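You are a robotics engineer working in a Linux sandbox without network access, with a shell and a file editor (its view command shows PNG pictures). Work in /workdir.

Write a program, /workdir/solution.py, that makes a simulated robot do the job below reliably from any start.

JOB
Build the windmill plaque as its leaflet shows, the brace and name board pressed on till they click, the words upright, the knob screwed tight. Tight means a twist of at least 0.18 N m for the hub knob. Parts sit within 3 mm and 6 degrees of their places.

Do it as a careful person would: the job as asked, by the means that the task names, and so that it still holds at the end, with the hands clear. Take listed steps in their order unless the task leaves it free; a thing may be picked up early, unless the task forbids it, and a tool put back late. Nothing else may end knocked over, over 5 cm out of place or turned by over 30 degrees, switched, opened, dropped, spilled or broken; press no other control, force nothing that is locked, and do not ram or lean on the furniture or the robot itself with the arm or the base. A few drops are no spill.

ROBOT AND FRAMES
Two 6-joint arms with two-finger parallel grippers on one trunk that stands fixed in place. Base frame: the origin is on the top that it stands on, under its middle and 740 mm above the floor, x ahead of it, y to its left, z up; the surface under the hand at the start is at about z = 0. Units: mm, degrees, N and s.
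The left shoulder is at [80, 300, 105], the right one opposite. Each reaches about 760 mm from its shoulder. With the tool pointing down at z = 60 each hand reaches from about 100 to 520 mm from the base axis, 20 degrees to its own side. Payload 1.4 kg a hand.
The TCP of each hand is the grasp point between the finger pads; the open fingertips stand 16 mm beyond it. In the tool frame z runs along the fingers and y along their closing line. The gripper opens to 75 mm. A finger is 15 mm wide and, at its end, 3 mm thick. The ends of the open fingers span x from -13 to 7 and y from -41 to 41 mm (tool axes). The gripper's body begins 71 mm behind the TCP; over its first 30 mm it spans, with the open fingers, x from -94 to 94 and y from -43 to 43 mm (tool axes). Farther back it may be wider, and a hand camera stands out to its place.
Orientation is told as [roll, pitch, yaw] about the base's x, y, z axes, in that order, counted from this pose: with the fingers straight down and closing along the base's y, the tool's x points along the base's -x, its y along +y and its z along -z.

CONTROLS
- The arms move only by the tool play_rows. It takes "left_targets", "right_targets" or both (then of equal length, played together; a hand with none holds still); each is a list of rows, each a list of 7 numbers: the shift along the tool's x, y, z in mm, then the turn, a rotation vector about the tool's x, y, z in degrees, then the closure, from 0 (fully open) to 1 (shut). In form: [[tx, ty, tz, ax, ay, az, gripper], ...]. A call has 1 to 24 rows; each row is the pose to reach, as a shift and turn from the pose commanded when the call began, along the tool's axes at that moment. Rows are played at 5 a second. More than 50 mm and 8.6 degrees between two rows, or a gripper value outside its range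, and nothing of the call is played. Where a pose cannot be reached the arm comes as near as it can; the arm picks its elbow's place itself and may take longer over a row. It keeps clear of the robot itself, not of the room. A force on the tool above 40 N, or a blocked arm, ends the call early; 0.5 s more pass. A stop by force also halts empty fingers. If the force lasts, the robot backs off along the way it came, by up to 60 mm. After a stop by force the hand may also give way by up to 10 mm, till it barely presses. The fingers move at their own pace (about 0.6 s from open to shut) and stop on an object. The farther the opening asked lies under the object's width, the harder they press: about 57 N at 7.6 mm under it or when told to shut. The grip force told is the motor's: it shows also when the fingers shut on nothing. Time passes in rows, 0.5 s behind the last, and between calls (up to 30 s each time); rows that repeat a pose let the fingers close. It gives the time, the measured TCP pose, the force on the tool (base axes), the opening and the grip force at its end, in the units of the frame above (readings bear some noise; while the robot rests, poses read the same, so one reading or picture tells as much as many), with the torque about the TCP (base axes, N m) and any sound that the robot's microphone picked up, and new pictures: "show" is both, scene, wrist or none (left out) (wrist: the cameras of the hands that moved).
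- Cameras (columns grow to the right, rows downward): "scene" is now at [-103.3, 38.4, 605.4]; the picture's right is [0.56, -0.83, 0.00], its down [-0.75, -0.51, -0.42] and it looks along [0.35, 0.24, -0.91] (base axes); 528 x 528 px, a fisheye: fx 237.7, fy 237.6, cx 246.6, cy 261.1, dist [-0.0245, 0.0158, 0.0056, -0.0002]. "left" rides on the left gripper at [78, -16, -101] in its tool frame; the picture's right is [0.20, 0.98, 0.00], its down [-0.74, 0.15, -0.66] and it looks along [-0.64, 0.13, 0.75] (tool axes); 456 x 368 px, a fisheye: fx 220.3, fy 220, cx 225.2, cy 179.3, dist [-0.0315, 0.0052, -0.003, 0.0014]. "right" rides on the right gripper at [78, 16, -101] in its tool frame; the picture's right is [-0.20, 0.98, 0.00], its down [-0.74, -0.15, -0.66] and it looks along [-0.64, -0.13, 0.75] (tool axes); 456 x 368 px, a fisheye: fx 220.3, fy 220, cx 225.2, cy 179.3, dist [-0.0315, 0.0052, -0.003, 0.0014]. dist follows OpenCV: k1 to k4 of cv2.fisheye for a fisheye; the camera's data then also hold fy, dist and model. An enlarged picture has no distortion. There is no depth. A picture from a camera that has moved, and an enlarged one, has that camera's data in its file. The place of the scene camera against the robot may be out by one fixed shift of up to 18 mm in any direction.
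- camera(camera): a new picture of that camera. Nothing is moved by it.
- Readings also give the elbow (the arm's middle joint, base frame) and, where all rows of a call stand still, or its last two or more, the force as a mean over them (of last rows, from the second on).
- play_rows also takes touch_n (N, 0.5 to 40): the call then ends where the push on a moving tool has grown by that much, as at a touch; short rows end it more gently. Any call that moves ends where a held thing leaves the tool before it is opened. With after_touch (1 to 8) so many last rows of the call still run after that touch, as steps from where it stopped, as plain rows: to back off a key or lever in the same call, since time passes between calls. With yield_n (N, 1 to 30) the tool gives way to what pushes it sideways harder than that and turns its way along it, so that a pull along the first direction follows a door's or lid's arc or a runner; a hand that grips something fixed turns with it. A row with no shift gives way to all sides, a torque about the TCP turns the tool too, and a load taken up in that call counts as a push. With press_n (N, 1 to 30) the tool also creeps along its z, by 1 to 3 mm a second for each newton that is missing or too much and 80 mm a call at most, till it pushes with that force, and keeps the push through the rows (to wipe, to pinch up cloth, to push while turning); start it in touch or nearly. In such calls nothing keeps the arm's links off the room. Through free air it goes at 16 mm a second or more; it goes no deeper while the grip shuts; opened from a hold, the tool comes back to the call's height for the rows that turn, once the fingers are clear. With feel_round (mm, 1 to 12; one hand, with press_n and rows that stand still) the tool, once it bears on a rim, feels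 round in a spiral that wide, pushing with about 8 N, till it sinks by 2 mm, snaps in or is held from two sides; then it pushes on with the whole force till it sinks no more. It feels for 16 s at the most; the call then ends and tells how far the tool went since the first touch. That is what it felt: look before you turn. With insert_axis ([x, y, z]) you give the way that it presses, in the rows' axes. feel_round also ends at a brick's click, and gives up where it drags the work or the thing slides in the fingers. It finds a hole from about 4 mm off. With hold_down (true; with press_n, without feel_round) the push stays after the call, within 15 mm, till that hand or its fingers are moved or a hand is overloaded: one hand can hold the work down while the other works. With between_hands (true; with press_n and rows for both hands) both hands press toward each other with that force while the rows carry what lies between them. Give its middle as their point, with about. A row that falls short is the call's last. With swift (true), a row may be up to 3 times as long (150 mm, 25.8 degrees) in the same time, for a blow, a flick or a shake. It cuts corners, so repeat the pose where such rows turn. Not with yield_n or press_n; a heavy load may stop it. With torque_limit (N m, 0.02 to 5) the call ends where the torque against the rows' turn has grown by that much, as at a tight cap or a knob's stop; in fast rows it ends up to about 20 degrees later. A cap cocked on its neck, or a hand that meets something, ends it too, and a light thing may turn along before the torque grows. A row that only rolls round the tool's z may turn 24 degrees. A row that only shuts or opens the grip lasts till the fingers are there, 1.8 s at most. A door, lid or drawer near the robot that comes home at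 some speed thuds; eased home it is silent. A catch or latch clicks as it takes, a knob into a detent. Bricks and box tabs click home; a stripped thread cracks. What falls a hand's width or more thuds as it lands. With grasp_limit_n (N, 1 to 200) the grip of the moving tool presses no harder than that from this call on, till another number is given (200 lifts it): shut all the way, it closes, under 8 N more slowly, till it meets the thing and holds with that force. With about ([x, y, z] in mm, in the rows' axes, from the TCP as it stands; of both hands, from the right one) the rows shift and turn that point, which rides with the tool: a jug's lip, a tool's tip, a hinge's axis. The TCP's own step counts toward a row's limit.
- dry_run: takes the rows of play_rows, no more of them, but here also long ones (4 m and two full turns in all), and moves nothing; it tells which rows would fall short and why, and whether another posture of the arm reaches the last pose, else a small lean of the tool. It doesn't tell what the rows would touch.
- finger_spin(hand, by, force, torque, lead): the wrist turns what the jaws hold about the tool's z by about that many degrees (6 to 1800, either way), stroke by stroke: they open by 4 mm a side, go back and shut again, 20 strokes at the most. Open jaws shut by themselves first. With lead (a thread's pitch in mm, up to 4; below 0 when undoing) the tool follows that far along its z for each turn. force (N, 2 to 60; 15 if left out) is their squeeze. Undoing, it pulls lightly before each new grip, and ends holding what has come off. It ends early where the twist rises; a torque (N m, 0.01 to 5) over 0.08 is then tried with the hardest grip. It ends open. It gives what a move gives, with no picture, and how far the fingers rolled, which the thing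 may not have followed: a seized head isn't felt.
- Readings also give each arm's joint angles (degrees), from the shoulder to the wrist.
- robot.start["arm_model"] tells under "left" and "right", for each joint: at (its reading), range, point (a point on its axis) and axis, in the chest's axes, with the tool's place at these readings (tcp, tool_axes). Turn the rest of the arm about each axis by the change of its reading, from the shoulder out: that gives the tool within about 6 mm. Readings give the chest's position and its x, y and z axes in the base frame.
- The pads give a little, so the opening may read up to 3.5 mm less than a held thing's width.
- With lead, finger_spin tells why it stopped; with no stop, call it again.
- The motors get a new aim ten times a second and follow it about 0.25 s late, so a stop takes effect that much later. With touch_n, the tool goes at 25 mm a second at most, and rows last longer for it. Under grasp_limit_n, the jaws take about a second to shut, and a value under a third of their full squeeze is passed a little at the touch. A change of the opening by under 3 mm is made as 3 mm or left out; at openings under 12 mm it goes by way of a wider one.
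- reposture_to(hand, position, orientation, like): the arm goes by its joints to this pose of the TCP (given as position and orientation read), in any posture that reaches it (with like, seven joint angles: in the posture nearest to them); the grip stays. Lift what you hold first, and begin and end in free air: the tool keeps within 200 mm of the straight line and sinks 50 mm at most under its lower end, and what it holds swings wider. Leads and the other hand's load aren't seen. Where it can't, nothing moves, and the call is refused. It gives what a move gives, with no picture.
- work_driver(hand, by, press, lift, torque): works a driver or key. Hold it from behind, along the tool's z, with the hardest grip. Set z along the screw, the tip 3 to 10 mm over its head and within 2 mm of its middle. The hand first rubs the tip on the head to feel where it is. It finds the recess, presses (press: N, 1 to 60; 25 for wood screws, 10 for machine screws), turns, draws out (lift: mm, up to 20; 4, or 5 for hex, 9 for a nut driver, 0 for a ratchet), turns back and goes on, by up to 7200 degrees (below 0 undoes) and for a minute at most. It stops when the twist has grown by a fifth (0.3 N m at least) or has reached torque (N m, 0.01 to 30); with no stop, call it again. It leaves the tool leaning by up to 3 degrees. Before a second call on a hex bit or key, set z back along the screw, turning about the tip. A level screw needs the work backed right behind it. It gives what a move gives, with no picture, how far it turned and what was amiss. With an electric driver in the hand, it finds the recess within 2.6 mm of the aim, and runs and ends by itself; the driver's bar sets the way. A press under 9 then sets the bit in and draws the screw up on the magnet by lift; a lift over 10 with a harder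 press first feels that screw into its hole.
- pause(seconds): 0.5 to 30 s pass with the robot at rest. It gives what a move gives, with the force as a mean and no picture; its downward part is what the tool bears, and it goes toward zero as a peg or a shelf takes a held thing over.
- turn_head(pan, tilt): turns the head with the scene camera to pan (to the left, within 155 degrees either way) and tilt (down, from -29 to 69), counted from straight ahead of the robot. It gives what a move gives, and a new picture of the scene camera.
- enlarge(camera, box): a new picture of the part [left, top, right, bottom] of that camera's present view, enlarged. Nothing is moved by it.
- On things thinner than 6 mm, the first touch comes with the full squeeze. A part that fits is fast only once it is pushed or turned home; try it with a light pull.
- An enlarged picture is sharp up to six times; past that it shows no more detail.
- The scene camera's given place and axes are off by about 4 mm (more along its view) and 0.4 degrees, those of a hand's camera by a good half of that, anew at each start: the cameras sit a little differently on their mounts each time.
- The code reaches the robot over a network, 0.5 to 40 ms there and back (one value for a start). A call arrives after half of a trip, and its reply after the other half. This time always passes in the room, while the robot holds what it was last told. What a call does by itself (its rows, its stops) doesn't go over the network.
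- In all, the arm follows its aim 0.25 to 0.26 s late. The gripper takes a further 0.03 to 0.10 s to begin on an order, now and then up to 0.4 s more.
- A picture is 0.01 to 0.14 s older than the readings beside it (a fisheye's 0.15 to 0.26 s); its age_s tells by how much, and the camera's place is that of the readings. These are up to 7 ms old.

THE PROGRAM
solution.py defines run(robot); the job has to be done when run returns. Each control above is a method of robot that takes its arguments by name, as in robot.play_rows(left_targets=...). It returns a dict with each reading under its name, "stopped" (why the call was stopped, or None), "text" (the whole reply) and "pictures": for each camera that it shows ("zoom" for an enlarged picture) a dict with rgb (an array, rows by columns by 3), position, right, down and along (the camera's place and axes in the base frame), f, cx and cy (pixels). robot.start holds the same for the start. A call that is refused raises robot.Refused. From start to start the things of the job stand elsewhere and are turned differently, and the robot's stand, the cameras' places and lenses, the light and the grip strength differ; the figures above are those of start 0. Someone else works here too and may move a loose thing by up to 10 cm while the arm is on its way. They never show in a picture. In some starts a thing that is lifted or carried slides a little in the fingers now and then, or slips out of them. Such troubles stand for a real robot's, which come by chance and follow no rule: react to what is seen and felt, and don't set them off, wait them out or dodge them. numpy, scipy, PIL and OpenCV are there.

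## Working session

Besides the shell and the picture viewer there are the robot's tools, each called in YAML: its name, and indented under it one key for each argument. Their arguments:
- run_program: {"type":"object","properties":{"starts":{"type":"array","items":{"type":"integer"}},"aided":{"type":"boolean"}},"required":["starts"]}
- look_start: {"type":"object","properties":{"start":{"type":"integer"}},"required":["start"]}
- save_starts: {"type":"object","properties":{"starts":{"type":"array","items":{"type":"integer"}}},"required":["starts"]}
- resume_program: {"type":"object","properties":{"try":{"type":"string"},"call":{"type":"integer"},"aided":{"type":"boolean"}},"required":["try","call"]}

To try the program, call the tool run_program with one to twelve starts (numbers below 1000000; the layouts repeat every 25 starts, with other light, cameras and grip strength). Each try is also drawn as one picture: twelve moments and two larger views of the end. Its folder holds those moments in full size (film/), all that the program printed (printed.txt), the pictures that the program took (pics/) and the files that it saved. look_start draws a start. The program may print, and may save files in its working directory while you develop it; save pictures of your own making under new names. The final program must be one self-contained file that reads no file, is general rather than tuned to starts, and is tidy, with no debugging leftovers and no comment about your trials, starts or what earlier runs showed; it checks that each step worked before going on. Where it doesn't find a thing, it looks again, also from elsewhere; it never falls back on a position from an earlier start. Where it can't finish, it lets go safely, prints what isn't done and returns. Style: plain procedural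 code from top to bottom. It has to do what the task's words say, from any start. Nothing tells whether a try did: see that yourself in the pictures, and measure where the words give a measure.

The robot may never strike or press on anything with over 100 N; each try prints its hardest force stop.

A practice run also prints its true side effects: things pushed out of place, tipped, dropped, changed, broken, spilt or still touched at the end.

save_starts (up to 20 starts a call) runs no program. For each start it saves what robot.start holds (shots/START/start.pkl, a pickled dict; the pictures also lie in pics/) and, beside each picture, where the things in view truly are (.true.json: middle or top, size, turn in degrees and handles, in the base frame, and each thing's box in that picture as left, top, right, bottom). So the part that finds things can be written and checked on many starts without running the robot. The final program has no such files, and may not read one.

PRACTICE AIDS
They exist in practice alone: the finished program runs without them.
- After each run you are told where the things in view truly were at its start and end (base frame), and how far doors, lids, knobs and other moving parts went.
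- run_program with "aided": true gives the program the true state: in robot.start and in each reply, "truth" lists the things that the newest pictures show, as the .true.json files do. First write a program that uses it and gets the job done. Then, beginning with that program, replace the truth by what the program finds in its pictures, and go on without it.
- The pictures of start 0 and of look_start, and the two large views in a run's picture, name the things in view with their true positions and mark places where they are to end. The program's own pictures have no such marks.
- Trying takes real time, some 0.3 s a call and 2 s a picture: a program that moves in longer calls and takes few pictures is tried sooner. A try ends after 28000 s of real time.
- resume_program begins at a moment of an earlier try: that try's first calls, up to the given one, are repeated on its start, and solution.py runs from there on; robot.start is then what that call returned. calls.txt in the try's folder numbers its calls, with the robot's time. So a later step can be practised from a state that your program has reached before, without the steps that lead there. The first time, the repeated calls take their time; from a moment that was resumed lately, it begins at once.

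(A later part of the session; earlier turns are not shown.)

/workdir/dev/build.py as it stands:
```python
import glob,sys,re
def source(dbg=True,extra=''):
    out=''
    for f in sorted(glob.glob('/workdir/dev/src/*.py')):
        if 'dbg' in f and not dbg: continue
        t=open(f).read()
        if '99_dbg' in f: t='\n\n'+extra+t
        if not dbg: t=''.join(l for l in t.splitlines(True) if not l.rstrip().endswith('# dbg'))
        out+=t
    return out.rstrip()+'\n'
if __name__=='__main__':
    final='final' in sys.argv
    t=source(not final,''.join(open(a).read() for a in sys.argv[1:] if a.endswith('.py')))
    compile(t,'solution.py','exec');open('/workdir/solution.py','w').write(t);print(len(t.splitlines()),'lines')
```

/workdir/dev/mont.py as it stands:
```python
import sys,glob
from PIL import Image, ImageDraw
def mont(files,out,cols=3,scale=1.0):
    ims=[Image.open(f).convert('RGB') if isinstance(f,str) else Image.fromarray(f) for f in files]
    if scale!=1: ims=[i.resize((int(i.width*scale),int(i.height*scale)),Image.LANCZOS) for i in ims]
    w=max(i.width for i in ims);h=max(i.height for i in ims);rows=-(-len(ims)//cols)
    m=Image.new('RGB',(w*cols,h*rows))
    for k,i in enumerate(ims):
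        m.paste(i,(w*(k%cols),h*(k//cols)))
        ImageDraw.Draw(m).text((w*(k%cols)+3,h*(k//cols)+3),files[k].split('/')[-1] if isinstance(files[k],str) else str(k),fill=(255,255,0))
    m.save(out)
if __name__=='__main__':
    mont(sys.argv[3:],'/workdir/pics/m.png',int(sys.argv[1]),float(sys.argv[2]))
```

run_program:
  starts: [0,3,4,6,9,14]

```text
start 0: the program ran to its end; ended at 1119 s after 924 calls; force stops 0; side effects: none; picture: runs/030_start0/film.png
truly, at the start (base frame, mm): pallet plaque middle [334.0, 199.0, 52.0], turned -91.0 degrees; tower leg middle [427.0, 398.0, 15.0], turned -2.0 degrees; tower leg middle [512.0, 294.0, 15.0], turned -95.0 degrees; slotted wheel middle [506.0, 550.0, 17.0], turned -22.0 degrees; red windmill sail middle [173.0, -18.0, 19.0], turned -34.0 degrees; silver windmill sail middle [469.0, -4.0, 19.0], turned -86.0 degrees; red windmill sail middle [189.0, -141.0, 19.0], turned -41.0 degrees; silver windmill sail middle [297.0, -1.0, 19.0], turned -90.0 degrees; red windmill sail middle [301.0, -228.0, 19.0], turned -165.0 degrees; silver windmill sail middle [384.0, -111.0, 19.0], turned -95.0 degrees; red windmill sail middle [382.0, -2.0, 19.0], turned -96.0 degrees; silver windmill sail middle [453.0, -226.0, 19.0], turned -4.0 degrees; white hub cover middle [156.0, 556.0, 10.0], turned -158.0 degrees; tower brace middle [302.0, 394.0, 15.0], turned -87.0 degrees; red name board middle [200.0, 402.0, 15.0], turned -155.0 degrees; hub knob middle [260.0, 593.0, 24.0], turned -51.0 degrees
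truly, at the end (base frame, mm): pallet plaque middle [333.0, 200.0, 52.0], turned -91.0 degrees; tower leg middle [266.0, 232.0, 31.0], turned -16.0 degrees; tower leg middle [265.0, 170.0, 31.0], turned 14.0 degrees; slotted wheel middle [373.0, 199.0, 63.0], turned 89.0 degrees; red windmill sail middle [371.0, 140.0, 69.0], turned -93.0 degrees; silver windmill sail middle [415.0, 157.0, 69.0], turned -45.0 degrees; red windmill sail middle [432.0, 198.0, 69.0], turned -1.0 degrees; silver windmill sail middle [417.0, 240.0, 69.0], turned 43.0 degrees; red windmill sail middle [314.0, 200.0, 69.0], turned 180.0 degrees; silver windmill sail middle [331.0, 158.0, 69.0], turned -136.0 degrees; red windmill sail middle [375.0, 258.0, 69.0], turned 88.0 degrees; silver windmill sail middle [332.0, 242.0, 69.0], turned 134.0 degrees; white hub cover middle [374.0, 199.0, 77.0], turned 76.0 degrees; tower brace middle [255.0, 201.0, 43.0], turned -91.0 degrees; red name board middle [207.0, 202.0, 43.0], turned -91.0 degrees; hub knob middle [373.0, 199.0, 97.0], turned -114.0 degrees

start 3: the program ran to its end; ended at 1206 s after 998 calls; force stops 0; side effects: none; picture: runs/030_start3/film.png
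truly, at the start (base frame, mm): pallet plaque middle [295.0, 236.0, 52.0], turned -90.0 degrees; tower leg middle [384.0, 438.0, 15.0], turned -1.0 degrees; tower leg middle [384.0, 392.0, 15.0], turned 1.0 degrees; slotted wheel middle [467.0, 587.0, 17.0], turned -138.0 degrees; red windmill sail middle [-7.0, 122.0, 10.0], turned 42.0 degrees; silver windmill sail middle [436.0, 37.0, 19.0], turned -85.0 degrees; red windmill sail middle [319.0, -209.0, 12.0], turned 168.0 degrees; silver windmill sail middle [263.0, 36.0, 19.0], turned -89.0 degrees; red windmill sail middle [152.0, -188.0, 19.0], turned 174.0 degrees; silver windmill sail middle [264.0, -67.0, 19.0], turned -170.0 degrees; red windmill sail middle [349.0, 37.0, 19.0], turned -95.0 degrees; silver windmill sail middle [475.0, -166.0, 19.0], turned 51.0 degrees; white hub cover middle [51.0, 546.0, 6.0], turned -111.0 degrees; tower brace middle [259.0, 431.0, 15.0], turned -86.0 degrees; red name board middle [243.0, 576.0, 15.0], turned -93.0 degrees; hub knob middle [159.0, 637.0, 24.0], turned -144.0 degrees
truly, at the end (base frame, mm): pallet plaque middle [295.0, 237.0, 52.0], turned -90.0 degrees; tower leg middle [227.0, 205.0, 31.0], turned 15.0 degrees; tower leg middle [226.0, 268.0, 31.0], turned -15.0 degrees; slotted wheel middle [335.0, 237.0, 63.0], turned -180.0 degrees; red windmill sail middle [275.0, 238.0, 69.0], turned 180.0 degrees; silver windmill sail middle [377.0, 280.0, 69.0], turned 46.0 degrees; red windmill sail middle [334.0, 297.0, 69.0], turned 91.0 degrees; silver windmill sail middle [377.0, 195.0, 69.0], turned -46.0 degrees; red windmill sail middle [335.0, 178.0, 69.0], turned -90.0 degrees; silver windmill sail middle [294.0, 195.0, 69.0], turned -134.0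 degrees; red windmill sail middle [394.0, 236.0, 69.0], turned -1.0 degrees; silver windmill sail middle [292.0, 279.0, 69.0], turned 136.0 degrees; white hub cover middle [334.0, 237.0, 77.0], turned 124.0 degrees; tower brace middle [217.0, 237.0, 43.0], turned 90.0 degrees; red name board middle [169.0, 236.0, 43.0], turned -90.0 degrees; hub knob middle [335.0, 237.0, 97.0], turned 89.0 degrees

start 4: the program ran to its end; ended at 4067 s after 2283 calls; force stops 0; side effects: none; picture: runs/030_start4/film.png
truly, at the start (base frame, mm): pallet plaque middle [340.0, -70.0, 52.0], turned -90.0 degrees; tower leg middle [430.0, 131.0, 15.0], turned -1.0 degrees; tower leg middle [496.0, 179.0, 15.0], turned -1.0 degrees; slotted wheel middle [475.0, 317.0, 17.0], turned 54.0 degrees; red windmill sail middle [175.0, -242.0, 18.0], turned -9.0 degrees; silver windmill sail middle [479.0, -270.0, 19.0], turned -85.0 degrees; red windmill sail middle [190.0, -405.0, 19.0], turned 141.0 degrees; silver windmill sail middle [307.0, -270.0, 19.0], turned -89.0 degrees; red windmill sail middle [351.0, -488.0, 19.0], turned -176.0 degrees; silver windmill sail middle [393.0, -400.0, 19.0], turned -93.0 degrees; red windmill sail middle [401.0, -290.0, 19.0], turned 78.0 degrees; silver windmill sail middle [524.0, -435.0, 18.0], turned 45.0 degrees; white hub cover middle [167.0, 237.0, 12.0], turned -154.0 degrees; tower brace middle [305.0, 125.0, 15.0], turned -86.0 degrees; red name board middle [212.0, 333.0, 15.0], turned -175.0 degrees; hub knob middle [64.0, 83.0, 15.0], turned -161.0 degrees
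truly, at the end (base frame, mm): pallet plaque middle [340.0, -70.0, 52.0], turned -90.0 degrees; tower leg middle [271.0, -101.0, 31.0], turned 15.0 degrees; tower leg middle [272.0, -39.0, 31.0], turned -15.0 degrees; slotted wheel middle [380.0, -70.0, 63.0], turned 0.0 degrees; red windmill sail middle [380.0, -11.0, 69.0], turned 90.0 degrees; silver windmill sail middle [422.0, -27.0, 70.0], turned 46.0 degrees; red windmill sail middle [380.0, -130.0, 70.0], turned -90.0 degrees; silver windmill sail middle [338.0, -113.0, 69.0], turned -134.0 degrees; red windmill sail middle [321.0, -70.0, 69.0], turned 179.0 degrees; silver windmill sail middle [337.0, -28.0, 69.0], turned 135.0 degrees; red windmill sail middle [439.0, -71.0, 70.0], turned -1.0 degrees; silver windmill sail middle [524.0, -435.0, 18.0], turned 45.0 degrees; white hub cover middle [167.0, 237.0, 12.0], turned -154.0 degrees; tower brace middle [262.0, -70.0, 43.0], turned -90.0 degrees; red name board middle [214.0, -70.0, 43.0], turned -90.0 degrees; hub knob middle [64.0, 83.0, 15.0], turned -161.0 degrees
Not mounted: silver sail, cover, knob (the plaque is not to be seen).

start 6: the program ran to its end; ended at 279 s after 245 calls; force stops 0; side effects: windmill name is still touched; picture: runs/030_start6/film.png
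truly, at the start (base frame, mm): pallet plaque middle [340.0, -120.0, 52.0], turned -90.0 degrees; tower leg middle [430.0, 81.0, 15.0], turned -1.0 degrees; tower leg middle [430.0, 35.0, 15.0], turned 1.0 degrees; slotted wheel middle [459.0, 213.0, 17.0], turned 11.0 degrees; red windmill sail middle [238.0, -378.0, 19.0], turned 88.0 degrees; silver windmill sail middle [479.0, -320.0, 19.0], turned -85.0 degrees; red windmill sail middle [195.0, -474.0, 19.0], turned 5.0 degrees; silver windmill sail middle [307.0, -320.0, 19.0], turned -89.0 degrees; red windmill sail middle [322.0, -492.0, 19.0], turned -89.0 degrees; silver windmill sail middle [393.0, -450.0, 19.0], turned -93.0 degrees; red windmill sail middle [393.0, -320.0, 19.0], turned -95.0 degrees; silver windmill sail middle [505.0, -490.0, 19.0], turned 150.0 degrees; white hub cover middle [52.0, 136.0, 6.0], turned 84.0 degrees; tower brace middle [305.0, 75.0, 15.0], turned -86.0 degrees; red name board middle [189.0, 267.0, 15.0], turned -170.0 degrees; hub knob middle [126.0, 8.0, 15.0], turned -116.0 degrees
truly, at the end (base frame, mm): pallet plaque middle [340.0, -120.0, 52.0], turned -90.0 degrees; tower leg middle [273.0, -88.0, 31.0], turned -15.0 degrees; tower leg middle [273.0, -152.0, 31.0], turned 15.0 degrees; slotted wheel middle [459.0, 213.0, 17.0], turned 11.0 degrees; red windmill sail middle [238.0, -378.0, 19.0], turned 88.0 degrees; silver windmill sail middle [479.0, -320.0, 19.0], turned -85.0 degrees; red windmill sail middle [195.0, -474.0, 19.0], turned 5.0 degrees; silver windmill sail middle [307.0, -320.0, 19.0], turned -89.0 degrees; red windmill sail middle [322.0, -492.0, 19.0], turned -89.0 degrees; silver windmill sail middle [393.0, -450.0, 19.0], turned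 -93.0 degrees; red windmill sail middle [393.0, -320.0, 19.0], turned -95.0 degrees; silver windmill sail middle [505.0, -490.0, 19.0], turned 150.0 degrees; white hub cover middle [52.0, 136.0, 6.0], turned 84.0 degrees; tower brace middle [262.0, -120.0, 43.0], turned -90.0 degrees; red name board middle [179.0, 269.0, 107.0], turned -168.0 degrees; hub knob middle [126.0, 8.0, 15.0], turned -116.0 degrees
Not mounted: name board, wheel, red sail, red sail, red sail, red sail, silver sail, silver sail, silver sail, silver sail, cover, knob (the left arm has no free way).
The left hand is not drawn back (the left arm has no free way).

start 9: the program ran to its end; ended at 2100 s after 1227 calls; force stops 0; side effects: none; picture: runs/030_start9/film.png
truly, at the start (base frame, mm): pallet plaque middle [340.0, -120.0, 52.0], turned -90.0 degrees; tower leg middle [430.0, 81.0, 15.0], turned -1.0 degrees; tower leg middle [430.0, 35.0, 15.0], turned 1.0 degrees; slotted wheel middle [491.0, 224.0, 17.0], turned 46.0 degrees; red windmill sail middle [173.0, -353.0, 16.0], turned 124.0 degrees; silver windmill sail middle [501.0, -328.0, 19.0], turned 85.0 degrees; red windmill sail middle [226.0, -503.0, 19.0], turned -94.0 degrees; silver windmill sail middle [307.0, -320.0, 19.0], turned -89.0 degrees; red windmill sail middle [341.0, -544.0, 19.0], turned -1.0 degrees; silver windmill sail middle [393.0, -450.0, 19.0], turned -93.0 degrees; red windmill sail middle [413.0, -325.0, 19.0], turned 103.0 degrees; silver windmill sail middle [500.0, -437.0, 19.0], turned 144.0 degrees; white hub cover middle [246.0, 190.0, 15.0], turned 148.0 degrees; tower brace middle [305.0, 75.0, 15.0], turned -86.0 degrees; red name board middle [232.0, 280.0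, 15.0], turned -19.0 degrees; hub knob middle [31.0, 92.0, 15.0], turned 153.0 degrees
truly, at the end (base frame, mm): pallet plaque middle [340.0, -120.0, 52.0], turned -90.0 degrees; tower leg middle [272.0, -90.0, 31.0], turned -15.0 degrees; tower leg middle [272.0, -152.0, 31.0], turned 15.0 degrees; slotted wheel middle [380.0, -121.0, 63.0], turned 0.0 degrees; red windmill sail middle [173.0, -353.0, 16.0], turned 124.0 degrees; silver windmill sail middle [501.0, -328.0, 19.0], turned 85.0 degrees; red windmill sail middle [439.0, -121.0, 69.0], turned 0.0 degrees; silver windmill sail middle [307.0, -320.0, 19.0], turned -89.0 degrees; red windmill sail middle [380.0, -62.0, 70.0], turned 89.0 degrees; silver windmill sail middle [393.0, -450.0, 19.0], turned -93.0 degrees; red windmill sail middle [379.0, -180.0, 70.0], turned -90.0 degrees; silver windmill sail middle [500.0, -437.0, 19.0], turned 144.0 degrees; white hub cover middle [246.0, 190.0, 15.0], turned 148.0 degrees; tower brace middle [262.0, -120.0, 43.0], turned -90.0 degrees; red name board middle [214.0, -120.0, 43.0], turned -90.0 degrees; hub knob middle [31.0, 92.0, 15.0], turned 153.0 degrees
Not mounted: red sail, silver sail, silver sail, silver sail, silver sail, cover, knob (no hand gets at the red sail).

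start 14: the program ran to its end; ended at 1145 s after 925 calls; force stops 0; side effects: none; picture: runs/030_start14/film.png
truly, at the start (base frame, mm): pallet plaque middle [290.0, 230.0, 52.0], turned -90.0 degrees; tower leg middle [380.0, 431.0, 15.0], turned -1.0 degrees; tower leg middle [380.0, 385.0, 15.0], turned 1.0 degrees; slotted wheel middle [336.0, 645.0, 17.0], turned 27.0 degrees; red windmill sail middle [151.0, -21.0, 19.0], turned -74.0 degrees; silver windmill sail middle [429.0, 30.0, 19.0], turned -85.0 degrees; red windmill sail middle [164.0, -134.0, 19.0], turned -119.0 degrees; silver windmill sail middle [257.0, 30.0, 19.0], turned -89.0 degrees; red windmill sail middle [257.0, -100.0, 19.0], turned -91.0 degrees; silver windmill sail middle [343.0, -100.0, 19.0], turned -93.0 degrees; red windmill sail middle [343.0, 30.0, 19.0], turned -95.0 degrees; silver windmill sail middle [449.0, -119.0, 19.0], turned -152.0 degrees; white hub cover middle [169.0, 480.0, 15.0], turned -92.0 degrees; tower brace middle [255.0, 425.0, 15.0], turned -86.0 degrees; red name board middle [27.0, 447.0, 6.0], turned -132.0 degrees; hub knob middle [72.0, 573.0, 15.0], turned 146.0 degrees
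truly, at the end (base frame, mm): pallet plaque middle [290.0, 230.0, 52.0], turned -88.0 degrees; tower leg middle [223.0, 197.0, 31.0], turned 17.0 degrees; tower leg middle [221.0, 260.0, 31.0], turned -13.0 degrees; slotted wheel middle [330.0, 232.0, 63.0], turned -88.0 degrees; red windmill sail middle [389.0, 233.0, 69.0], turned 2.0 degrees; silver windmill sail middle [372.0, 275.0, 69.0], turned 46.0 degrees; red windmill sail middle [329.0, 291.0, 69.0], turned 91.0 degrees; silver windmill sail middle [374.0, 192.0, 69.0], turned -41.0 degrees; red windmill sail middle [332.0, 173.0, 69.0], turned -89.0 degrees; silver windmill sail middle [290.0, 187.0, 69.0], turned -131.0 degrees; red windmill sail middle [271.0, 230.0, 69.0], turned -178.0 degrees; silver windmill sail middle [287.0, 272.0, 69.0], turned 137.0 degrees; white hub cover middle [330.0, 232.0, 77.0], turned -96.0 degrees; tower brace middle [212.0, 228.0, 43.0], turned 92.0 degrees; red name board middle [164.0, 227.0, 43.0], turned -88.0 degrees; hub knob middle [330.0, 232.0, 97.0], turned -37.0 degrees
```

```bash
cd /workdir; awk 'NR%8==0' /tmp/mon.log | head -20; for s in 0 3 4 6 9 14; do echo == $s; dev/lg 030_start$s 0 3000 'TROUBLE|CRASH|^stopped|^short' | head -14; done
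```

```text
== 0
[884] stopped stopped in row 12 (left hand): the torque grew by the amount asked; the commanded pose is now the measured one [1.3, 0.6, 0.6]
[891] stopped stopped in row 3 (left hand): the torque grew by the amount asked; the commanded pose is now the measured one [3.1, -0.1, 1.8]
== 3
[455] TROUBLE the red sail is not where it was seen
[649] TROUBLE the silver sail is not where it was seen
[957] stopped stopped in row 15 (left hand): the torque grew by the amount asked; the commanded pose is now the measured one [-2.1, 1.0, 0.2]
[965] stopped stopped in row 3 (left hand): the torque grew by the amount asked; the commanded pose is now the measured one [2.3, -0.4, 2.4]
== 4
[319] short right [4] 5 w 4 (row 4: joint 4 at its end (1 is at the shoulder); short by 4.0 mm and 6.0 degrees)
[320] short right [2] 2 w 2 (row 2: joint 4 at its end (1 is at the shoulder); short by 4.0 mm and 5.0 degrees)
[323] short right [2] 3 w 2 (row 2: joint 4 at its end (1 is at the shoulder); short by 5.0 mm and 5.0 degrees)
[324] short right [1] 1 w 1 (row 1: joint 4 at its end (1 is at the shoulder); short by 5.0 mm and 4.0 degrees)
[325] short right [1] 2 w 1 (row 1: joint 4 at its end (1 is at the shoulder); short by 5.0 mm and 4.0 degrees)
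[326] short right [1] 1 w 1 (row 1: joint 4 at its end (1 is at the shoulder); short by 6.0 mm and 4.0 degrees)
[327] short right [1] 2 w 1 (row 1: joint 4 at its end (1 is at the shoulder); short by 6.0 mm and 4.0 degrees)
[328] short right [1] 1 w 1 (row 1: joint 4 at its end (1 is at the shoulder); short by 6.0 mm and 3.0 degrees)
[329] short right [1] 2 w 1 (row 1: joint 4 at its end (1 is at the shoulder); short by 7.0 mm and 3.0 degrees)
[330] short right [1] 1 w 1 (row 1: joint 4 at its end (1 is at the shoulder); short by 6.0 mm and 3.0 degrees)
[330] TROUBLE the right arm does not get there
[652] TROUBLE the plaque is not to be seen
[783] TROUBLE the plaque is not to be seen
[913] TROUBLE the plaque is not to be seen
== 6
[33] TROUBLE it is not sure which way round the leg lies
[41] TROUBLE it is not sure which way round the leg lies
[54] TROUBLE it is not sure which way round the leg lies
[63] TROUBLE it is not sure which way round the leg lies
[212] TROUBLE the left arm has no free way
[215] TROUBLE the left arm has no free way
[216] TROUBLE the left arm has no free way
[217] TROUBLE the left arm has no free way
[218] TROUBLE the left arm has no free way
[219] TROUBLE the left arm has no free way
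[220] TROUBLE the left arm has no free way
[221] TROUBLE the left arm has no free way
[222] TROUBLE the left arm has no free way
[223] TROUBLE the left arm has no free way
== 9
[324] TROUBLE no hand gets at the red sail
[454] TROUBLE no hand gets at the red sail
[508] TROUBLE the plaque is not to be seen
[539] short left [5] 29 w 5 (row 5: the arm would meet the other arm; short by 15.0 mm and 0.0 degrees)
[540] short left [1] 25 w 1 (row 1: the arm would meet the other arm; short by 18.0 mm and 0.0 degrees)
[541] short left [1] 25 w 1 (row 1: the arm would meet the other arm; short by 18.0 mm and 0.0 degrees)
[542] short left [1] 25 w 1 (row 1: the arm would meet the other arm; short by 18.0 mm and 0.0 degrees)
[543] short left [1] 25 w 1 (row 1: the arm would meet the other arm; short by 18.0 mm and 0.0 degrees)
[544] short left [1] 25 w 1 (row 1: the arm would meet the other arm; short by 18.0 mm and 0.0 degrees)
[545] short left [1] 25 w 1 (row 1: the arm would meet the other arm; short by 19.0 mm and 0.0 degrees)
[545] TROUBLE the left arm does not reach
[560] TROUBLE no hand gets at the red sail
[646] TROUBLE the plaque is not to be seen
[676] short left [2] 10 w 2 (row 2: the arm would meet the other arm; short by 3.0 mm and 0.0 degrees)
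== 14
[96] short left [3] 4 w 3 (row 3: the arm would meet the robot's body; short by 4.0 mm and 0.0 degrees)
[97] short left [1] 1 w 1 (row 1: the arm would meet the robot's body; short by 5.0 mm and 0.0 degrees)
[888] stopped stopped in row 15 (left hand): the torque grew by the amount asked; the commanded pose is now the measured one [0.6, -0.2, -0.5]
[897] stopped stopped in row 3 (left hand): the torque grew by the amount asked; the commanded pose is now the measured one [4.6, 0.0, 2.5]awk: fatal: cannot open file `/tmp/mon.log' for reading: No such file or directory
```

```bash
cd /workdir; dev/lg 030_start6 20 66 'plan|facing|examined|TROUBLE|picked'; dev/lg 030_start6 185 216 'plan|facing|examined|TROUBLE|picked|route|load|dry'
```

```text
[23] plan leg [7.7, 7.4] [411.62 44.77 8.98] right direct
[26] examined leg [409.33 53.19 9. ] 1.87 0.00 188 0.69 [0. 0. -0.01 -0. -0. -0. ]
[26] facing leg 0.15 0.0
[29] plan leg [7.7, 1.6] [409.33 53.19 9. ] right direct
[33] examined leg [409.85 53.19 9.02] 1.78 0.01 267 0.75 [0.04 0.01 0.01 -0. 0.02 -0. ]
[33] facing leg 0.15 0.18
[33] TROUBLE it is not sure which way round the leg lies
[36] plan leg [7.7, 1.8] [409.85 53.19 9.02] left direct
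[41] examined leg [409.2 53.18 8.99] 1.85 0.01 216 0.60 [0.02 0.02 0.05 -0.01 0.01 -0. ]
[41] facing leg 0.10 0.15
[41] TROUBLE it is not sure which way round the leg lies
[50] plan leg [9.7, 7.8] [409.2 53.18 8.99] left direct
[54] examined leg [408.32 53.02 8.99] 1.74 0.01 238 0.59 [0.02 0.01 0.03 -0.01 0.01 -0. ]
[54] facing leg 0.13 0.18
[54] TROUBLE it is not sure which way round the leg lies
[58] plan leg [11.7, 10.7] [408.32 53.02 8.99] right direct
[63] examined leg [407.52 53.1 9. ] 1.77 0.02 264 0.73 [0.03 0.01 0.04 0. 0.02 -0. ]
[63] facing leg 0.12 0.34
[63] TROUBLE it is not sure which way round the leg lies
[187] dry left [172.96 275.79 28.97] every row is in reach
[188] dry left [243.13 60. 28.97] every row is in reach
[189] dry right [248.1 60. 27. ] every row is in reach
[190] dry left [223.43 95.95 28.97] every row is in reach
[191] dry left [217.41 85.51 27.59] every row is in reach
[192] dry left [216.57 84.05 28.97] every row is in reach
[193] dry right [217.41 85.51 27.59] every row is in reach
[193] plan name board [inf, 36.3] [166.22 274.47 9. ] left relay
[193] route left 1 18.00 15.00
[197] examined name board [166.88 274.47 9. ] 11.13 0.00 245 0.92 [-0.05 0.04 -0.08 -0.01 -0.01 0. ]
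[197] facing name board 0.01 0.83
[198] dry left [173.62 275.79 28.97] every row is in reach
[199] dry left [244.81 60. 27.59] every row is in reach
[200] dry left [216.57 84.05 28.97] every row is in reach
[201] dry left [217.41 85.51 27.59] every row is in reach
[202] dry left [223.43 95.95 28.97] every row is in reach
[202] plan name board [inf, 30.7] [166.88 274.47 9. ] left relay
[202] route left 1 18.00 15.00
[206] examined name board [166.93 274.47 9. ] -168.93 0.01 254 0.91 [-0.11 -0.07 -0. 0.02 -0.04 0. ]
[206] facing name board 0.83 0.01
[210] examined name board [166.94 274.39 8.99] -168.88 0.01 225 0.86 [-0.11 -0.06 0.07 0.03 -0.04 0. ]
[210] facing name board 0.86 -0.00
[211] picked name board [0.45 -0.15 -0.1 0.1 -0.15 -0.14] 27.30
[212] route left 8 -1.89 6.00
[212] TROUBLE the left arm has no free way
[214] dry left [242.75 60. 28.62] left hand would fall short: row 4, 5 (row 4: joint 6 at its end (1 is at the shoulder); short by 29.0 mm and 91.0 degrees; another posture of the arm
[215] dry left [216.37 83.72 28.62] every row is in reach
[215] route left 8 -4.09 6.00
[215] TROUBLE the left arm has no free way
[216] route left 8 -4.28 6.00
[216] TROUBLE the left arm has no free way
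```

View /workdir/runs/030_start6/film.png

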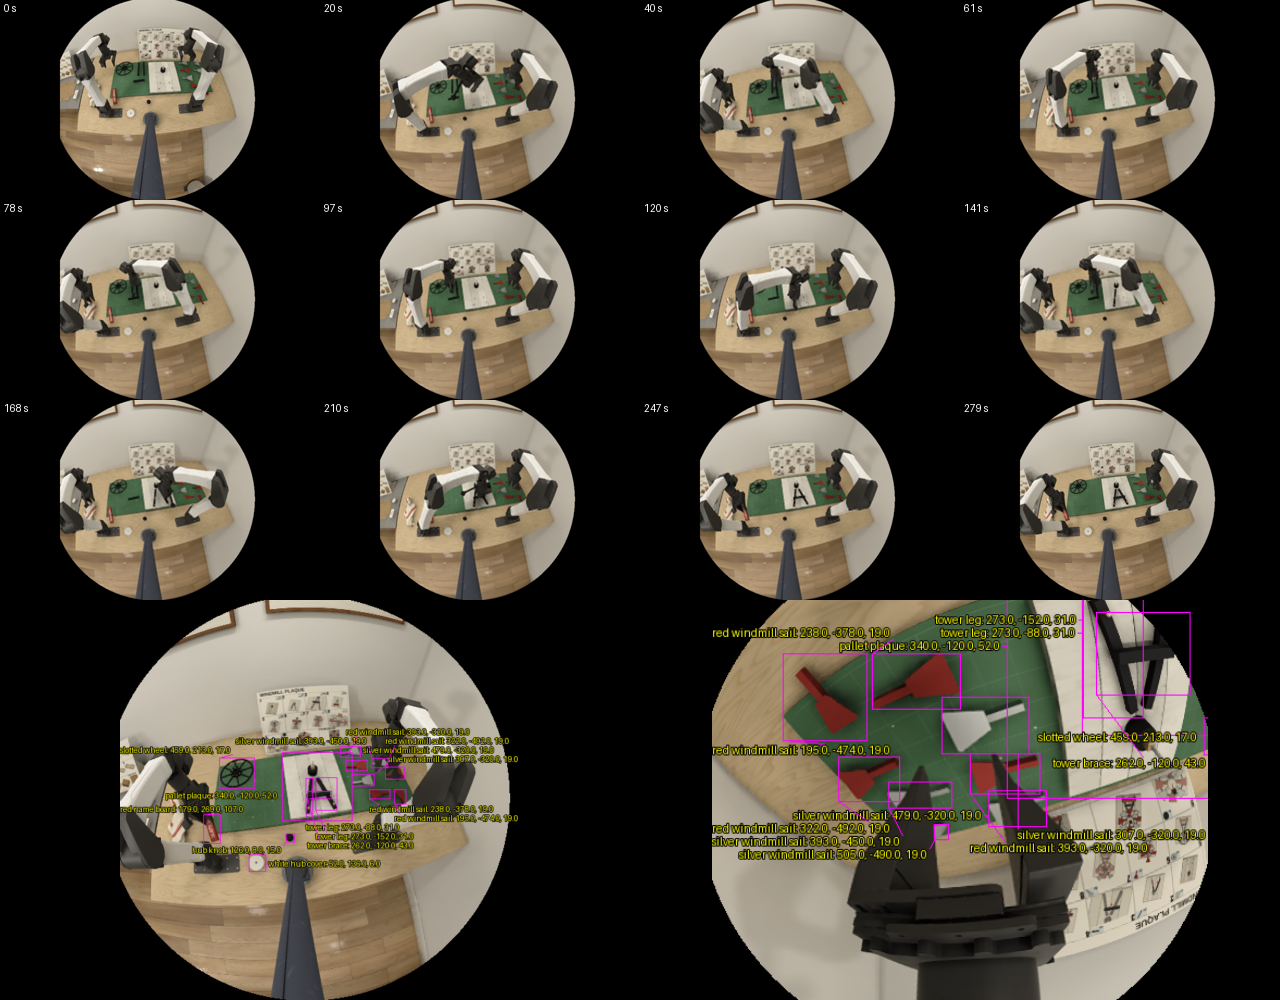

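```bash
cd /workdir; cat dev/env.py; cat dev/v1.py; dev/lg 030_start6 64 150 'plan|facing|TROUBLE|picked|verify'; ls runs/030_start6/keep | grep -E 'examine|advance' | head -30
```

```text
import sys,pickle,time,glob,os,copy
sys.path.insert(0,'/workdir/dev')
import build
open('/tmp/devsol.py','w').write(build.source())
exec(compile(build.source(),'/tmp/devsol.py','exec'))
from mont import mont
np.set_printoptions(suppress=True,precision=2,linewidth=170)
def overlay(pic,items,up=1,blockers=(),gam=1):
    im=cv2.resize(np.clip(255*(pic['rgb']/255)**gam,0,255).astype(np.uint8),None,fx=up,fy=up,interpolation=cv2.INTER_CUBIC)
    for it in items:
        body,pose=(it['body'],it['pose']) if isinstance(it,dict) else it[:2]
        o=outline(pic,body,pose,blockers,spacing=3/up)
        for u,v in (o['pixels']+.5)*up-.5: im[min(int(round(v)),im.shape[0]-1),min(int(round(u)),im.shape[1]-1)]=(255,255,0) if not(isinstance(it,dict) and it.get('rides')) else (0,255,255)
    return im
def paintpic(pic):
    p=pic['paints'];im=np.zeros(pic['rgb'].shape)+[200,160,90]
    for k,c in dict(green=[0,140,0],red=[255,0,0],black=[0,0,0],white=[255,255,255]).items(): im+=p[k][...,None]*(np.array(c)-[200,160,90])
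    return np.clip(im,0,255).astype(np.uint8)
def repic(p,gains=None):
    q={k:p[k] for k in('focal','centre','dist','pose')};q['rgb']=p['rgb'].astype(np.float32);q['paints']=paints(q['rgb'],np.ones(3) if gains is None else gains);return q
from env import *
# v1.py RUN name calls...   : overlay of kept shots
run=sys.argv[1];ims=[]
for c in sys.argv[2:]:
    if not c.isdigit(): continue
    fs=[f for f in sorted(glob.glob(f'../runs/{run}/keep/{int(c):04d}_*')) if any(k in f for k in('see_load','verify','examine'))]
    a,_=kept(fs[-1]);cell,shot=a[:2];h=shot['hand'];arm=cell['arms'][h]
    items=[cell['plaque'],*cell['mounted']];bl=shot['blockers']
    if 'see_load' in fs[-1]:
        see_load(cell,h,shot);items.append(thing(arm['load'],shot['pose']@inv(arm['mount'])@arm['grip'],FIXED));bl=bl[:-1]
    else: items.append(a[2])
    for pic in shot['pics'][::-1][:2 if '-w' in sys.argv else 1]:
        im=pic['rgb'].copy() if '-r' not in sys.argv else None
        g=0.6
        im=np.clip(255*(pic['rgb']/255)**g,0,255).astype(np.uint8);up=1.5;im=cv2.resize(im,None,fx=up,fy=up,interpolation=cv2.INTER_CUBIC)
        for it in items if '-r' not in sys.argv else []:
            o=outline(pic,it['body'],it['pose'],bl+[(x['body'],x['pose'],.2) for x in items if x is not it],4)
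            for u,v in (o['pixels']+.5)*up-.5: cv2.circle(im,(int(round(u)),int(round(v))),0,(0,255,255) if it is items[-1] else (255,255,0),-1)
        cv2.putText(im,c,(5,20),0,.7,(255,0,255),2);ims.append(im)
H=max(i.shape[0] for i in ims);W=max(i.shape[1] for i in ims);n=min(3,len(ims));ims+=[np.zeros((1,1,3),np.uint8)]*(-len(ims)%n)
ims=[np.pad(i,((0,H-i.shape[0]),(0,W-i.shape[1]),(0,0))) for i in ims]
cv2.imwrite('/workdir/pics/m.png',np.vstack([np.hstack(ims[i:i+n]) for i in range(0,len(ims),n)])[...,::-1])
[68] plan leg [11.7, 37.6] [409.99 90.64 8.95] left direct
[72] facing leg 1.00 0.10
[74] plan leg [11.4, 5.7] [410.27 90.92 8.98] left direct
[78] facing leg 1.00 0.11
[82] facing leg 0.99 0.13
[83] picked leg [0.32 -0.3 1.18 0.02 -0.05 0.34] 13.00
[106] verify leg 124 0.80 [0.5 0.08 0.12 -0.3 -0. 0.38]
[106] plan leg [7.4] [381.5 51.95 8.96] right direct
[111] facing leg 1.00 0.17
[111] plan leg [1.4] [381.66 52.32 9.02] right direct
[115] facing leg 1.00 0.13
[121] facing leg 0.99 0.15
[122] picked leg [-0.29 -0.27 -0.99 -0.18 0.1 -0.07] 13.00
[147] verify leg 136 0.90 [0.69 -0.47 0.25 -0.27 -0.26 -0.45]
[148] plan brace [3.5] [285.03 83.09 8.93] left direct
0017_0010_advance.pkl
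0026_0012_examine.pkl
0026_0014_advance.pkl
0033_0016_examine.pkl
0035_0017_advance.pkl
0041_0019_examine.pkl
0043_0020_advance.pkl
0054_0022_examine.pkl
0056_0023_advance.pkl
0063_0025_examine.pkl
0065_0026_advance.pkl
0072_0028_examine.pkl
0072_0030_advance.pkl
0078_0032_examine.pkl
0082_0034_examine.pkl
0106_0044_advance.pkl
0111_0046_examine.pkl
0111_0048_advance.pkl
0115_0050_examine.pkl
0121_0052_examine.pkl
0147_0062_advance.pkl
0152_0064_examine.pkl
0152_0066_advance.pkl
0156_0068_examine.pkl
0160_0070_examine.pkl
0184_0080_advance.pkl
0197_0082_examine.pkl
0197_0084_advance.pkl
0206_0086_examine.pkl
0210_0088_examine.pkl
```

```bash
cd /workdir; cat dev/src/30_cam.py dev/src/35_fit.py
```

```text
# ---------------------------------------------------------------- pictures

def picture(data, gains):
    """A picture with its lens and its colours; gains are that camera's last white balance, kept up to date."""
    pose = shift(*data["position"])
    pose[:3, :3] = Rotation.from_matrix(np.column_stack([data["right"], data["down"], data["along"]])).as_matrix()
    rgb = np.ascontiguousarray(data["rgb"], np.float32)
    return {"rgb": rgb, "pose": pose, "paints": paints(rgb, gains),
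            "src": DBG["last"], "gains": gains.copy(),  # dbg
            "focal": np.array([data["f"], data.get("fy", data["f"])], float),
            "centre": np.array([data["cx"], data["cy"]], float),
            "dist": np.array(data["dist"], float) if data.get("model") == "fisheye" else None}


def paints(rgb, gains):
    """How green, red, black and white each pixel is, after a white balance on the mat."""
    smooth = cv2.GaussianBlur(rgb, (0, 0), 0.7)
    red, green, blue = np.moveaxis(smooth, 2, 0)
    mat = (green > 1.17 * red) & (green > 1.05 * blue) & (green > 45)
    if mat.mean() > 0.03:
        gains[:] = np.array([81.0, 115.0, 90.0]) / np.median(smooth[mat], axis=0)
    red, green, blue = np.moveaxis(np.log(smooth * gains + 8), 2, 0)
    light = np.maximum(red, green)
    greenish = expit((green - red - 0.16) / 0.03) * expit((green - blue - 0.07) / 0.04)
    reddish = expit((red - green - 0.45) / 0.06)
    plain = (1 - greenish) * (1 - reddish)
    cool = expit((blue - red + 0.14) / 0.025)
    bright = expit((light - math.log(100)) / 0.07)
    return {"green": greenish, "red": reddish * expit((blue - green + 0.3) / 0.04),
            "black": plain * (1 - bright) * expit((blue - red + 0.25) / 0.05),
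            "white": np.maximum(plain * bright * cool, expit((smooth.min(axis=2) - 243) / 2))}


def bend(dist, angle):
    square = angle * angle
    return angle * (1 + square * (dist[0] + square * (dist[1] + square * (dist[2] + square * dist[3]))))


def project(pic, points):
    local = carry(inv(pic["pose"]), points)
    if pic["dist"] is None:
        scale = 1 / np.maximum(local[..., 2], 1e-3)
    else:
        radius = np.hypot(local[..., 0], local[..., 1]) + 1e-9
        scale = bend(pic["dist"], np.minimum(np.arctan2(radius, local[..., 2]), 1.5)) / radius
    return pic["centre"] + pic["focal"] * local[..., :2] * scale[..., None]


def in_view(pic, pixels, border=2.0):
    height, width = pic["rgb"].shape[:2]
    inside = ((pixels >= border) & (pixels <= np.array([width, height]) - 1 - border)).all(axis=-1)
    if pic["dist"] is not None:
        inside &= np.linalg.norm((pixels - pic["centre"]) / pic["focal"], axis=-1) < 0.97
    return inside


def sample(image, pixels):
    """The image at an array of rows of pixels."""
    if not pixels.size:
        return np.zeros(pixels.shape[:2] + image.shape[2:])
    return cv2.remap(np.asarray(image, np.float32), np.asarray(pixels, np.float32), None, cv2.INTER_LINEAR,
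                     borderMode=cv2.BORDER_REPLICATE)


def unseen(pic, points, blockers):
    """Which points lie outside the picture or behind one of the blockers (body, pose, margin)."""
    out = ~in_view(pic, project(pic, points))
    for body, pose, margin in blockers:
        out[~out] = hidden(body, pose, pic["pose"][:3, 3], points[~out], margin)
    return out


def outline(pic, body, pose, blockers=(), spacing=5.0):
    """Points along those edges of a body that the picture shows, with their outward normals in the picture."""
    eye = pic["pose"][:3, 3]
    edges = body["edges"]
    facing = np.einsum("nkj,nj->nk", edges[:, 2:], unit(carry(inv(pose), eye) - edges[:, 0]))
    rim = (facing[:, 0] > 0) != (facing[:, 1] > 0)
    shown = np.flatnonzero(rim | ((facing.min(axis=1) > 0.1) & body["sharp"]))
    ends = unit(carry(pose, edges[shown, :2]) - eye)
    span = np.arccos(np.clip((ends[:, 0] * ends[:, 1]).sum(axis=1), -1, 1)) * pic["focal"][0] / spacing
    counts = np.diff(np.r_[0, np.floor(np.cumsum(span) + 0.5)]).astype(int)
    edge = np.repeat(shown, counts)
    share = (np.arange(len(edge)) - np.repeat(np.cumsum(counts) - counts, counts) + 0.5) / np.repeat(counts, counts)
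    way = (edges[edge, 1] - edges[edge, 0]) @ pose[:3, :3].T
    points = carry(pose, edges[edge, 0]) + way * share[:, None]
    outward = unit(edges[edge, 2] + edges[edge, 3]) @ pose[:3, :3].T
    keep = ~unseen(pic, points + 0.1 * outward, [*blockers, (body, pose, 0.0)])
    edge, way, points, outward = edge[keep], unit(way[keep]), points[keep], outward[keep]
    pixels = project(pic, points)
    across = unit(np.cross(way, points - eye))
    across *= np.where((across * outward).sum(axis=1) < 0, -1.0, 1.0)[:, None]
    tangent = unit(project(pic, points + 0.1 * way) - pixels)
    normal = np.c_[-tangent[:, 1], tangent[:, 0]]
    scale = ((project(pic, points + 0.1 * across) - pixels) * normal).sum(axis=1) / 0.1
    return {"points": points, "pixels": pixels, "normal": normal * np.sign(scale)[:, None],
            "across": across * np.abs(scale)[:, None], "paint": body["paint"][edge],
            "edge": edge, "share": share[keep],  # dbg
            "rim": rim[edge] & ~hidden(body, pose, eye, eye + 3 * (points + 0.5 * across - eye))}


def leverage(edge, pose):
    """How many pixels each point of an outline moves outward for each component of a nudge of that pose."""
    return np.c_[edge["across"], np.radians(np.cross(edge["points"] - pose[:3, 3], edge["across"]))]


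def crossings(edge, reach):
    """Rows of pixels across an outline, from inside to outside."""
    return edge["pixels"][:, None] + np.arange(-reach - 4, reach + 5)[:, None] * edge["normal"][:, None]


def contrast(pic, edge, reach):
    """How strong an edge, or the thin line that is drawn there, shows at each step across an outline."""
    rows = crossings(edge, reach)
    along = 1.5 * edge["normal"][:, None, ::-1] * [-1, 1]
    colours = sum(sample(pic["rgb"], rows + side * along) for side in (-1, 0, 1)) / 3
    grey = colours.mean(axis=2)
    step = np.sqrt((gaussian_filter1d(colours, 1.0, axis=1, order=1) ** 2).mean(axis=2))
    hollow = gaussian_filter1d(grey, 1.5, axis=1, order=2)
    paint = edge["paint"][:, None]
    strength = np.select([paint == "groove", paint == "grid"], [3 * hollow, -6 * hollow], step)
    strength *= 10 / np.sqrt(gaussian_filter1d(grey, 3.0, axis=1) + 10) * in_view(pic, rows, 1.0)
    return np.maximum(strength, 0)[:, 4:-4]


def likeness(pic, edge, reach):
    """How well each step across an outline passes for it, from 0 to 1: its colour has to end there."""
    rows = crossings(edge, reach)
    lines = np.isin(edge["paint"], ("grid", "groove"))
    out = np.minimum(contrast(pic, edge, reach) / 6, 1.0) * np.where(lines, 0.6, 0.2)[:, None]
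    for paint, image in pic["paints"].items():
        chosen = edge["rim"] & (edge["paint"] == paint)
        values = sample(image, rows[chosen])
        fall = (values[:, 2:-6] - values[:, 6:-2]) * in_view(pic, rows[chosen, 4:-4], 3.0)
        out[chosen] = np.maximum(out[chosen], fall)
    return out


def nearest_edges(pic, edge, reach):
    """How far out from each point of an outline the picture's edge lies, and how strong it is."""
    strength = contrast(pic, edge, reach)
    before, here, after = strength[:, :-2], strength[:, 1:-1], strength[:, 2:]
    steps = np.arange(1 - reach, reach)
    peaks = here * (here >= before) * (here > after)
    best = np.arange(len(peaks)), np.argmax(np.minimum(peaks, 12 + 0.2 * peaks) * np.exp(-2 * (steps / reach) ** 2), 1)
    fine = 0.5 * (before[best] - after[best]) / np.minimum(before[best] - 2 * here[best] + after[best], -1e-6)
    return steps[best[1]] + np.clip(fine, -0.5, 0.5), peaks[best]


# ---------------------------------------------------------------- fitting solids to pictures
#
# A thing has a kind, a body, a pose and the covariance ("spread") of that pose. A shot has its pictures, all from
# one camera pose, the spread of that pose, and the blockers that hide things in it.

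def thing(kind, pose, covariance, body=None):
    return {"kind": kind, "body": body or BODY[kind], "pose": pose, "spread": covariance}


def aim(shot, pose):
    for holder in (shot, *shot["pics"]):
        holder["pose"] = pose


def edges_of(shot, pic, item, others):
    spacing = {"mat": 8.0, "plaque": 5.0}.get(item["kind"], 3.0) * (1.0 if pic["dist"] is not None else 1.5)
    blockers = [(other["body"], other["pose"], 0.3) for other in others
                if other is not item and other["kind"] != "mat"]
    return outline(pic, item["body"], item["pose"], shot["blockers"] + blockers, spacing)


def best_nudge(outlines, pose, covariance):
    """The likeliest nudge of a pose that lays outlines (picture, edge) on their pictures, by rounds of draws."""
    root = np.linalg.cholesky(covariance)
    slopes = np.vstack([leverage(edge, pose) for _, edge in outlines]) @ root
    if len(slopes) < 10:
        return np.zeros(6)
    reach = int(np.clip(3.5 * np.percentile(np.linalg.norm(slopes, axis=1), 90), 5, 70))
    fits = np.vstack([likeness(pic, edge, reach) for pic, edge in outlines])
    dice = np.random.default_rng(0)
    best, mean, scatter = np.zeros(6), np.zeros(6), 1.7 * np.eye(6)
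    for blur in (0.12, 0.08, 0.05, 0.03, 0.0):
        width = max(0.7, blur * reach)
        table = np.pad(gaussian_filter1d(maximum_filter1d(fits, int(width) | 1), width), ((0, 0), (1, 1)))
        table /= math.sqrt(width)
        draws = np.vstack([best, dice.multivariate_normal(mean, scatter, 100 * min(reach, 25))])
        steps = np.clip(np.rint(draws @ slopes.T).astype(int) + reach + 1, 0, 2 * reach + 2)
        scores = table[np.arange(len(table)), steps].sum(axis=1)
        elite = draws[np.argsort(0.012 * (draws ** 2).sum(axis=1) - np.log(scores + 1e-6))[:30]]
        best, mean, scatter = elite[0], elite.mean(axis=0), 1.5 * np.cov(elite.T) + 1e-3 * np.eye(6)
    return root @ best


def fit(shot, items, others=(), rough=(), reaches=(6, 4, 3, 3)):
    """Moves the camera and the items till their outlines lie on the pictures' edges.

    The rough ones (the shot itself, or items) are first sought over their whole spread. The others only hide.
    Each item gets its "seen" count of outline points and their "match" from 0 to 1.
    """
    movers, everything = [shot, *items], [*items, *others]
    starts = [mover.get("prior", mover["pose"]) for mover in movers]
    prior = block_diag(*[np.linalg.inv(mover["spread"]) for mover in movers])
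    steps = np.array([gap(start, mover["pose"]) for start, mover in zip(starts, movers)])

    def move():
        aim(shot, nudged(starts[0], steps[0]))
        for item, start, step in zip(items, starts[1:], steps[1:]):
            item["pose"] = nudged(start, step)

    for mover in rough:
        index = [mover is each for each in movers].index(True)
        group = [mover] if index else items
        outlines = [(pic, edges_of(shot, pic, item, everything)) for pic in shot["pics"] for item in group]
        steps[index] += best_nudge(outlines, mover["pose"], mover["spread"]) * (1 if index else -1)
        move()
    for reach in reaches:
        normal, pull = prior.copy(), -prior @ steps.ravel()
        for index, item in enumerate(items, 1):
            found = []
            for pic in shot["pics"]:
                edge = edges_of(shot, pic, item, everything)
                offsets, strength = nearest_edges(pic, edge, reach)
                scale = np.linalg.norm(edge["across"], axis=1)
                slack = np.hypot(0.55, 0.1 * scale) * max(1.0, reach / 3.6)
                weights = 0.15 * np.clip((strength - 1.5) / 6, 0, 1) / (slack ** 2 + offsets ** 2)
                slopes = np.zeros((len(offsets), len(movers), 6))
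                slopes[:, 0], slopes[:, index] = -leverage(edge, shot["pose"]), leverage(edge, item["pose"])
                slopes = slopes.reshape(len(offsets), steps.size)
                # A whole outline may show a little too wide or too narrow; that says nothing about its distance.
                bulge = edge["rim"] * np.hypot(0.15, 0.12 * scale)
                common = weights * bulge / math.sqrt(1 + weights @ bulge ** 2)
                weighted = slopes * weights[:, None] - np.outer(common, common @ slopes)
                normal += weighted.T @ slopes
                pull += weighted.T @ offsets
                telling = edge["rim"] | np.isin(edge["paint"], ("grid", "groove"))
                found.append((np.exp(-0.5 * (offsets / np.hypot(0.9, 0.2 * scale)) ** 2) * (strength > 2))[telling])
            found = np.concatenate(found)
            item["seen"], item["match"] = len(found), found.sum() / max(len(found), 1)
        steps += np.linalg.solve(normal, pull).reshape(-1, 6)
        move()
    covariance = np.linalg.inv(normal)
    for index, mover in enumerate(movers):
        mover.pop("prior", None)
        mover["spread"] = covariance[6 * index:6 * index + 6, 6 * index:6 * index + 6]


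def sharpness(pic, points):
    """The picture's pixels per mm on level ground at these points."""
    ways = pic["pose"][:3, 3] - points
    return pic["focal"][0] * ways[..., 2] / (ways ** 2).sum(axis=-1)


def top_view(pic, low, high, z, cell, blockers):
    """A level grid of points (rows along x), their pixels, and which of them the picture shows well."""
    x, y = np.meshgrid(np.arange(low[0], high[0], cell), np.arange(low[1], high[1], cell), indexing="ij")
    points = np.dstack([x, y, np.full(x.shape, float(z))])
    known = ~unseen(pic, points.reshape(-1, 3), blockers).reshape(x.shape)
    return points, project(pic, points), known & (sharpness(pic, points) > (0.27 if cell < 4 else 0.1))


def shadow(body, pose, eye, low, size, z, cell):
    """How much of each cell of a level grid a body covers, as seen from the eye."""
    mask = np.zeros(3 * np.array(size), np.uint8)
    for corners in body["corners"]:
        corners = carry(pose, corners)
        corners = eye + (corners - eye) * ((z - eye[2]) / np.minimum(corners[:, 2:] - eye[2], -20.0))
        hull = cv2.convexHull(np.rint(48 * (corners[:, 1::-1] - low[1::-1]) / cell + 16).astype(np.int32))
        cv2.fillConvexPoly(mask, hull, 255, shift=4)
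    return cv2.resize(mask, None, fx=1 / 3, fy=1 / 3, interpolation=cv2.INTER_AREA).astype(np.float32) / 255


def grown(image, radius):
    width = 2 * round(radius) + 1
    return cv2.dilate(image.astype(np.float32), cv2.getStructuringElement(cv2.MORPH_ELLIPSE, (width, width)))


def search(pic, kind, poses, radius, blockers, cell=1.5):
    """Slides the poses within the radius to where the kind's colour fills its outline best, and ends around it.

    Gives the best one's score (1 for a perfect fit in full view), its share in view, its area and the pose.
    """
    body, eye = BODY[kind], pic["pose"][:3, 3]
    middle = carry(poses[0], body["centres"][0] * UP)
    half = np.linalg.norm(np.vstack(body["corners"]), axis=1).max() + 25
    slack = round(radius / cell)
    low = middle[:2] - half - slack * cell
    _, pixels, known = top_view(pic, low, 2 * middle[:2] - low, middle[2], cell, blockers)
    paint = sample(pic["paints"][PAINT[kind]], pixels)
    if kind == "mat":
        paint += sample(sum(pic["paints"].values()) - pic["paints"]["green"], pixels) / 2
    elif PAINT[kind] == "red":
        paint = -grown(-grown(paint, 5 / cell), 5 / cell)
    known = known.astype(np.float32)
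    paint = cv2.GaussianBlur(paint * known, (0, 0), 1.0)
    size = tuple(np.array(known.shape) - 2 * slack)
    results = []
    for pose in poses:
        inside = shadow(body, pose, eye, low + slack * cell, size, middle[2], cell)
        around = grown(inside, 5) - grown(inside, 2)
        inside = cv2.GaussianBlur(inside, (0, 0), 1.0)
        area = (inside ** 2).sum()
        scores = (cv2.matchTemplate(paint, 2 * inside - 0.7 * around, cv2.TM_CCORR)
                  - cv2.matchTemplate(known, inside ** 2, cv2.TM_CCORR))
        row, column = np.unravel_index(scores.argmax(), scores.shape)
        shown = (known[row:row + size[0], column:column + size[1]] * inside ** 2).sum()
        results.append((scores[row, column] / area, shown / area, area * cell ** 2,
                        shift((row - slack) * cell, (column - slack) * cell) @ pose))
    return max(results, key=lambda result: result[0])
```

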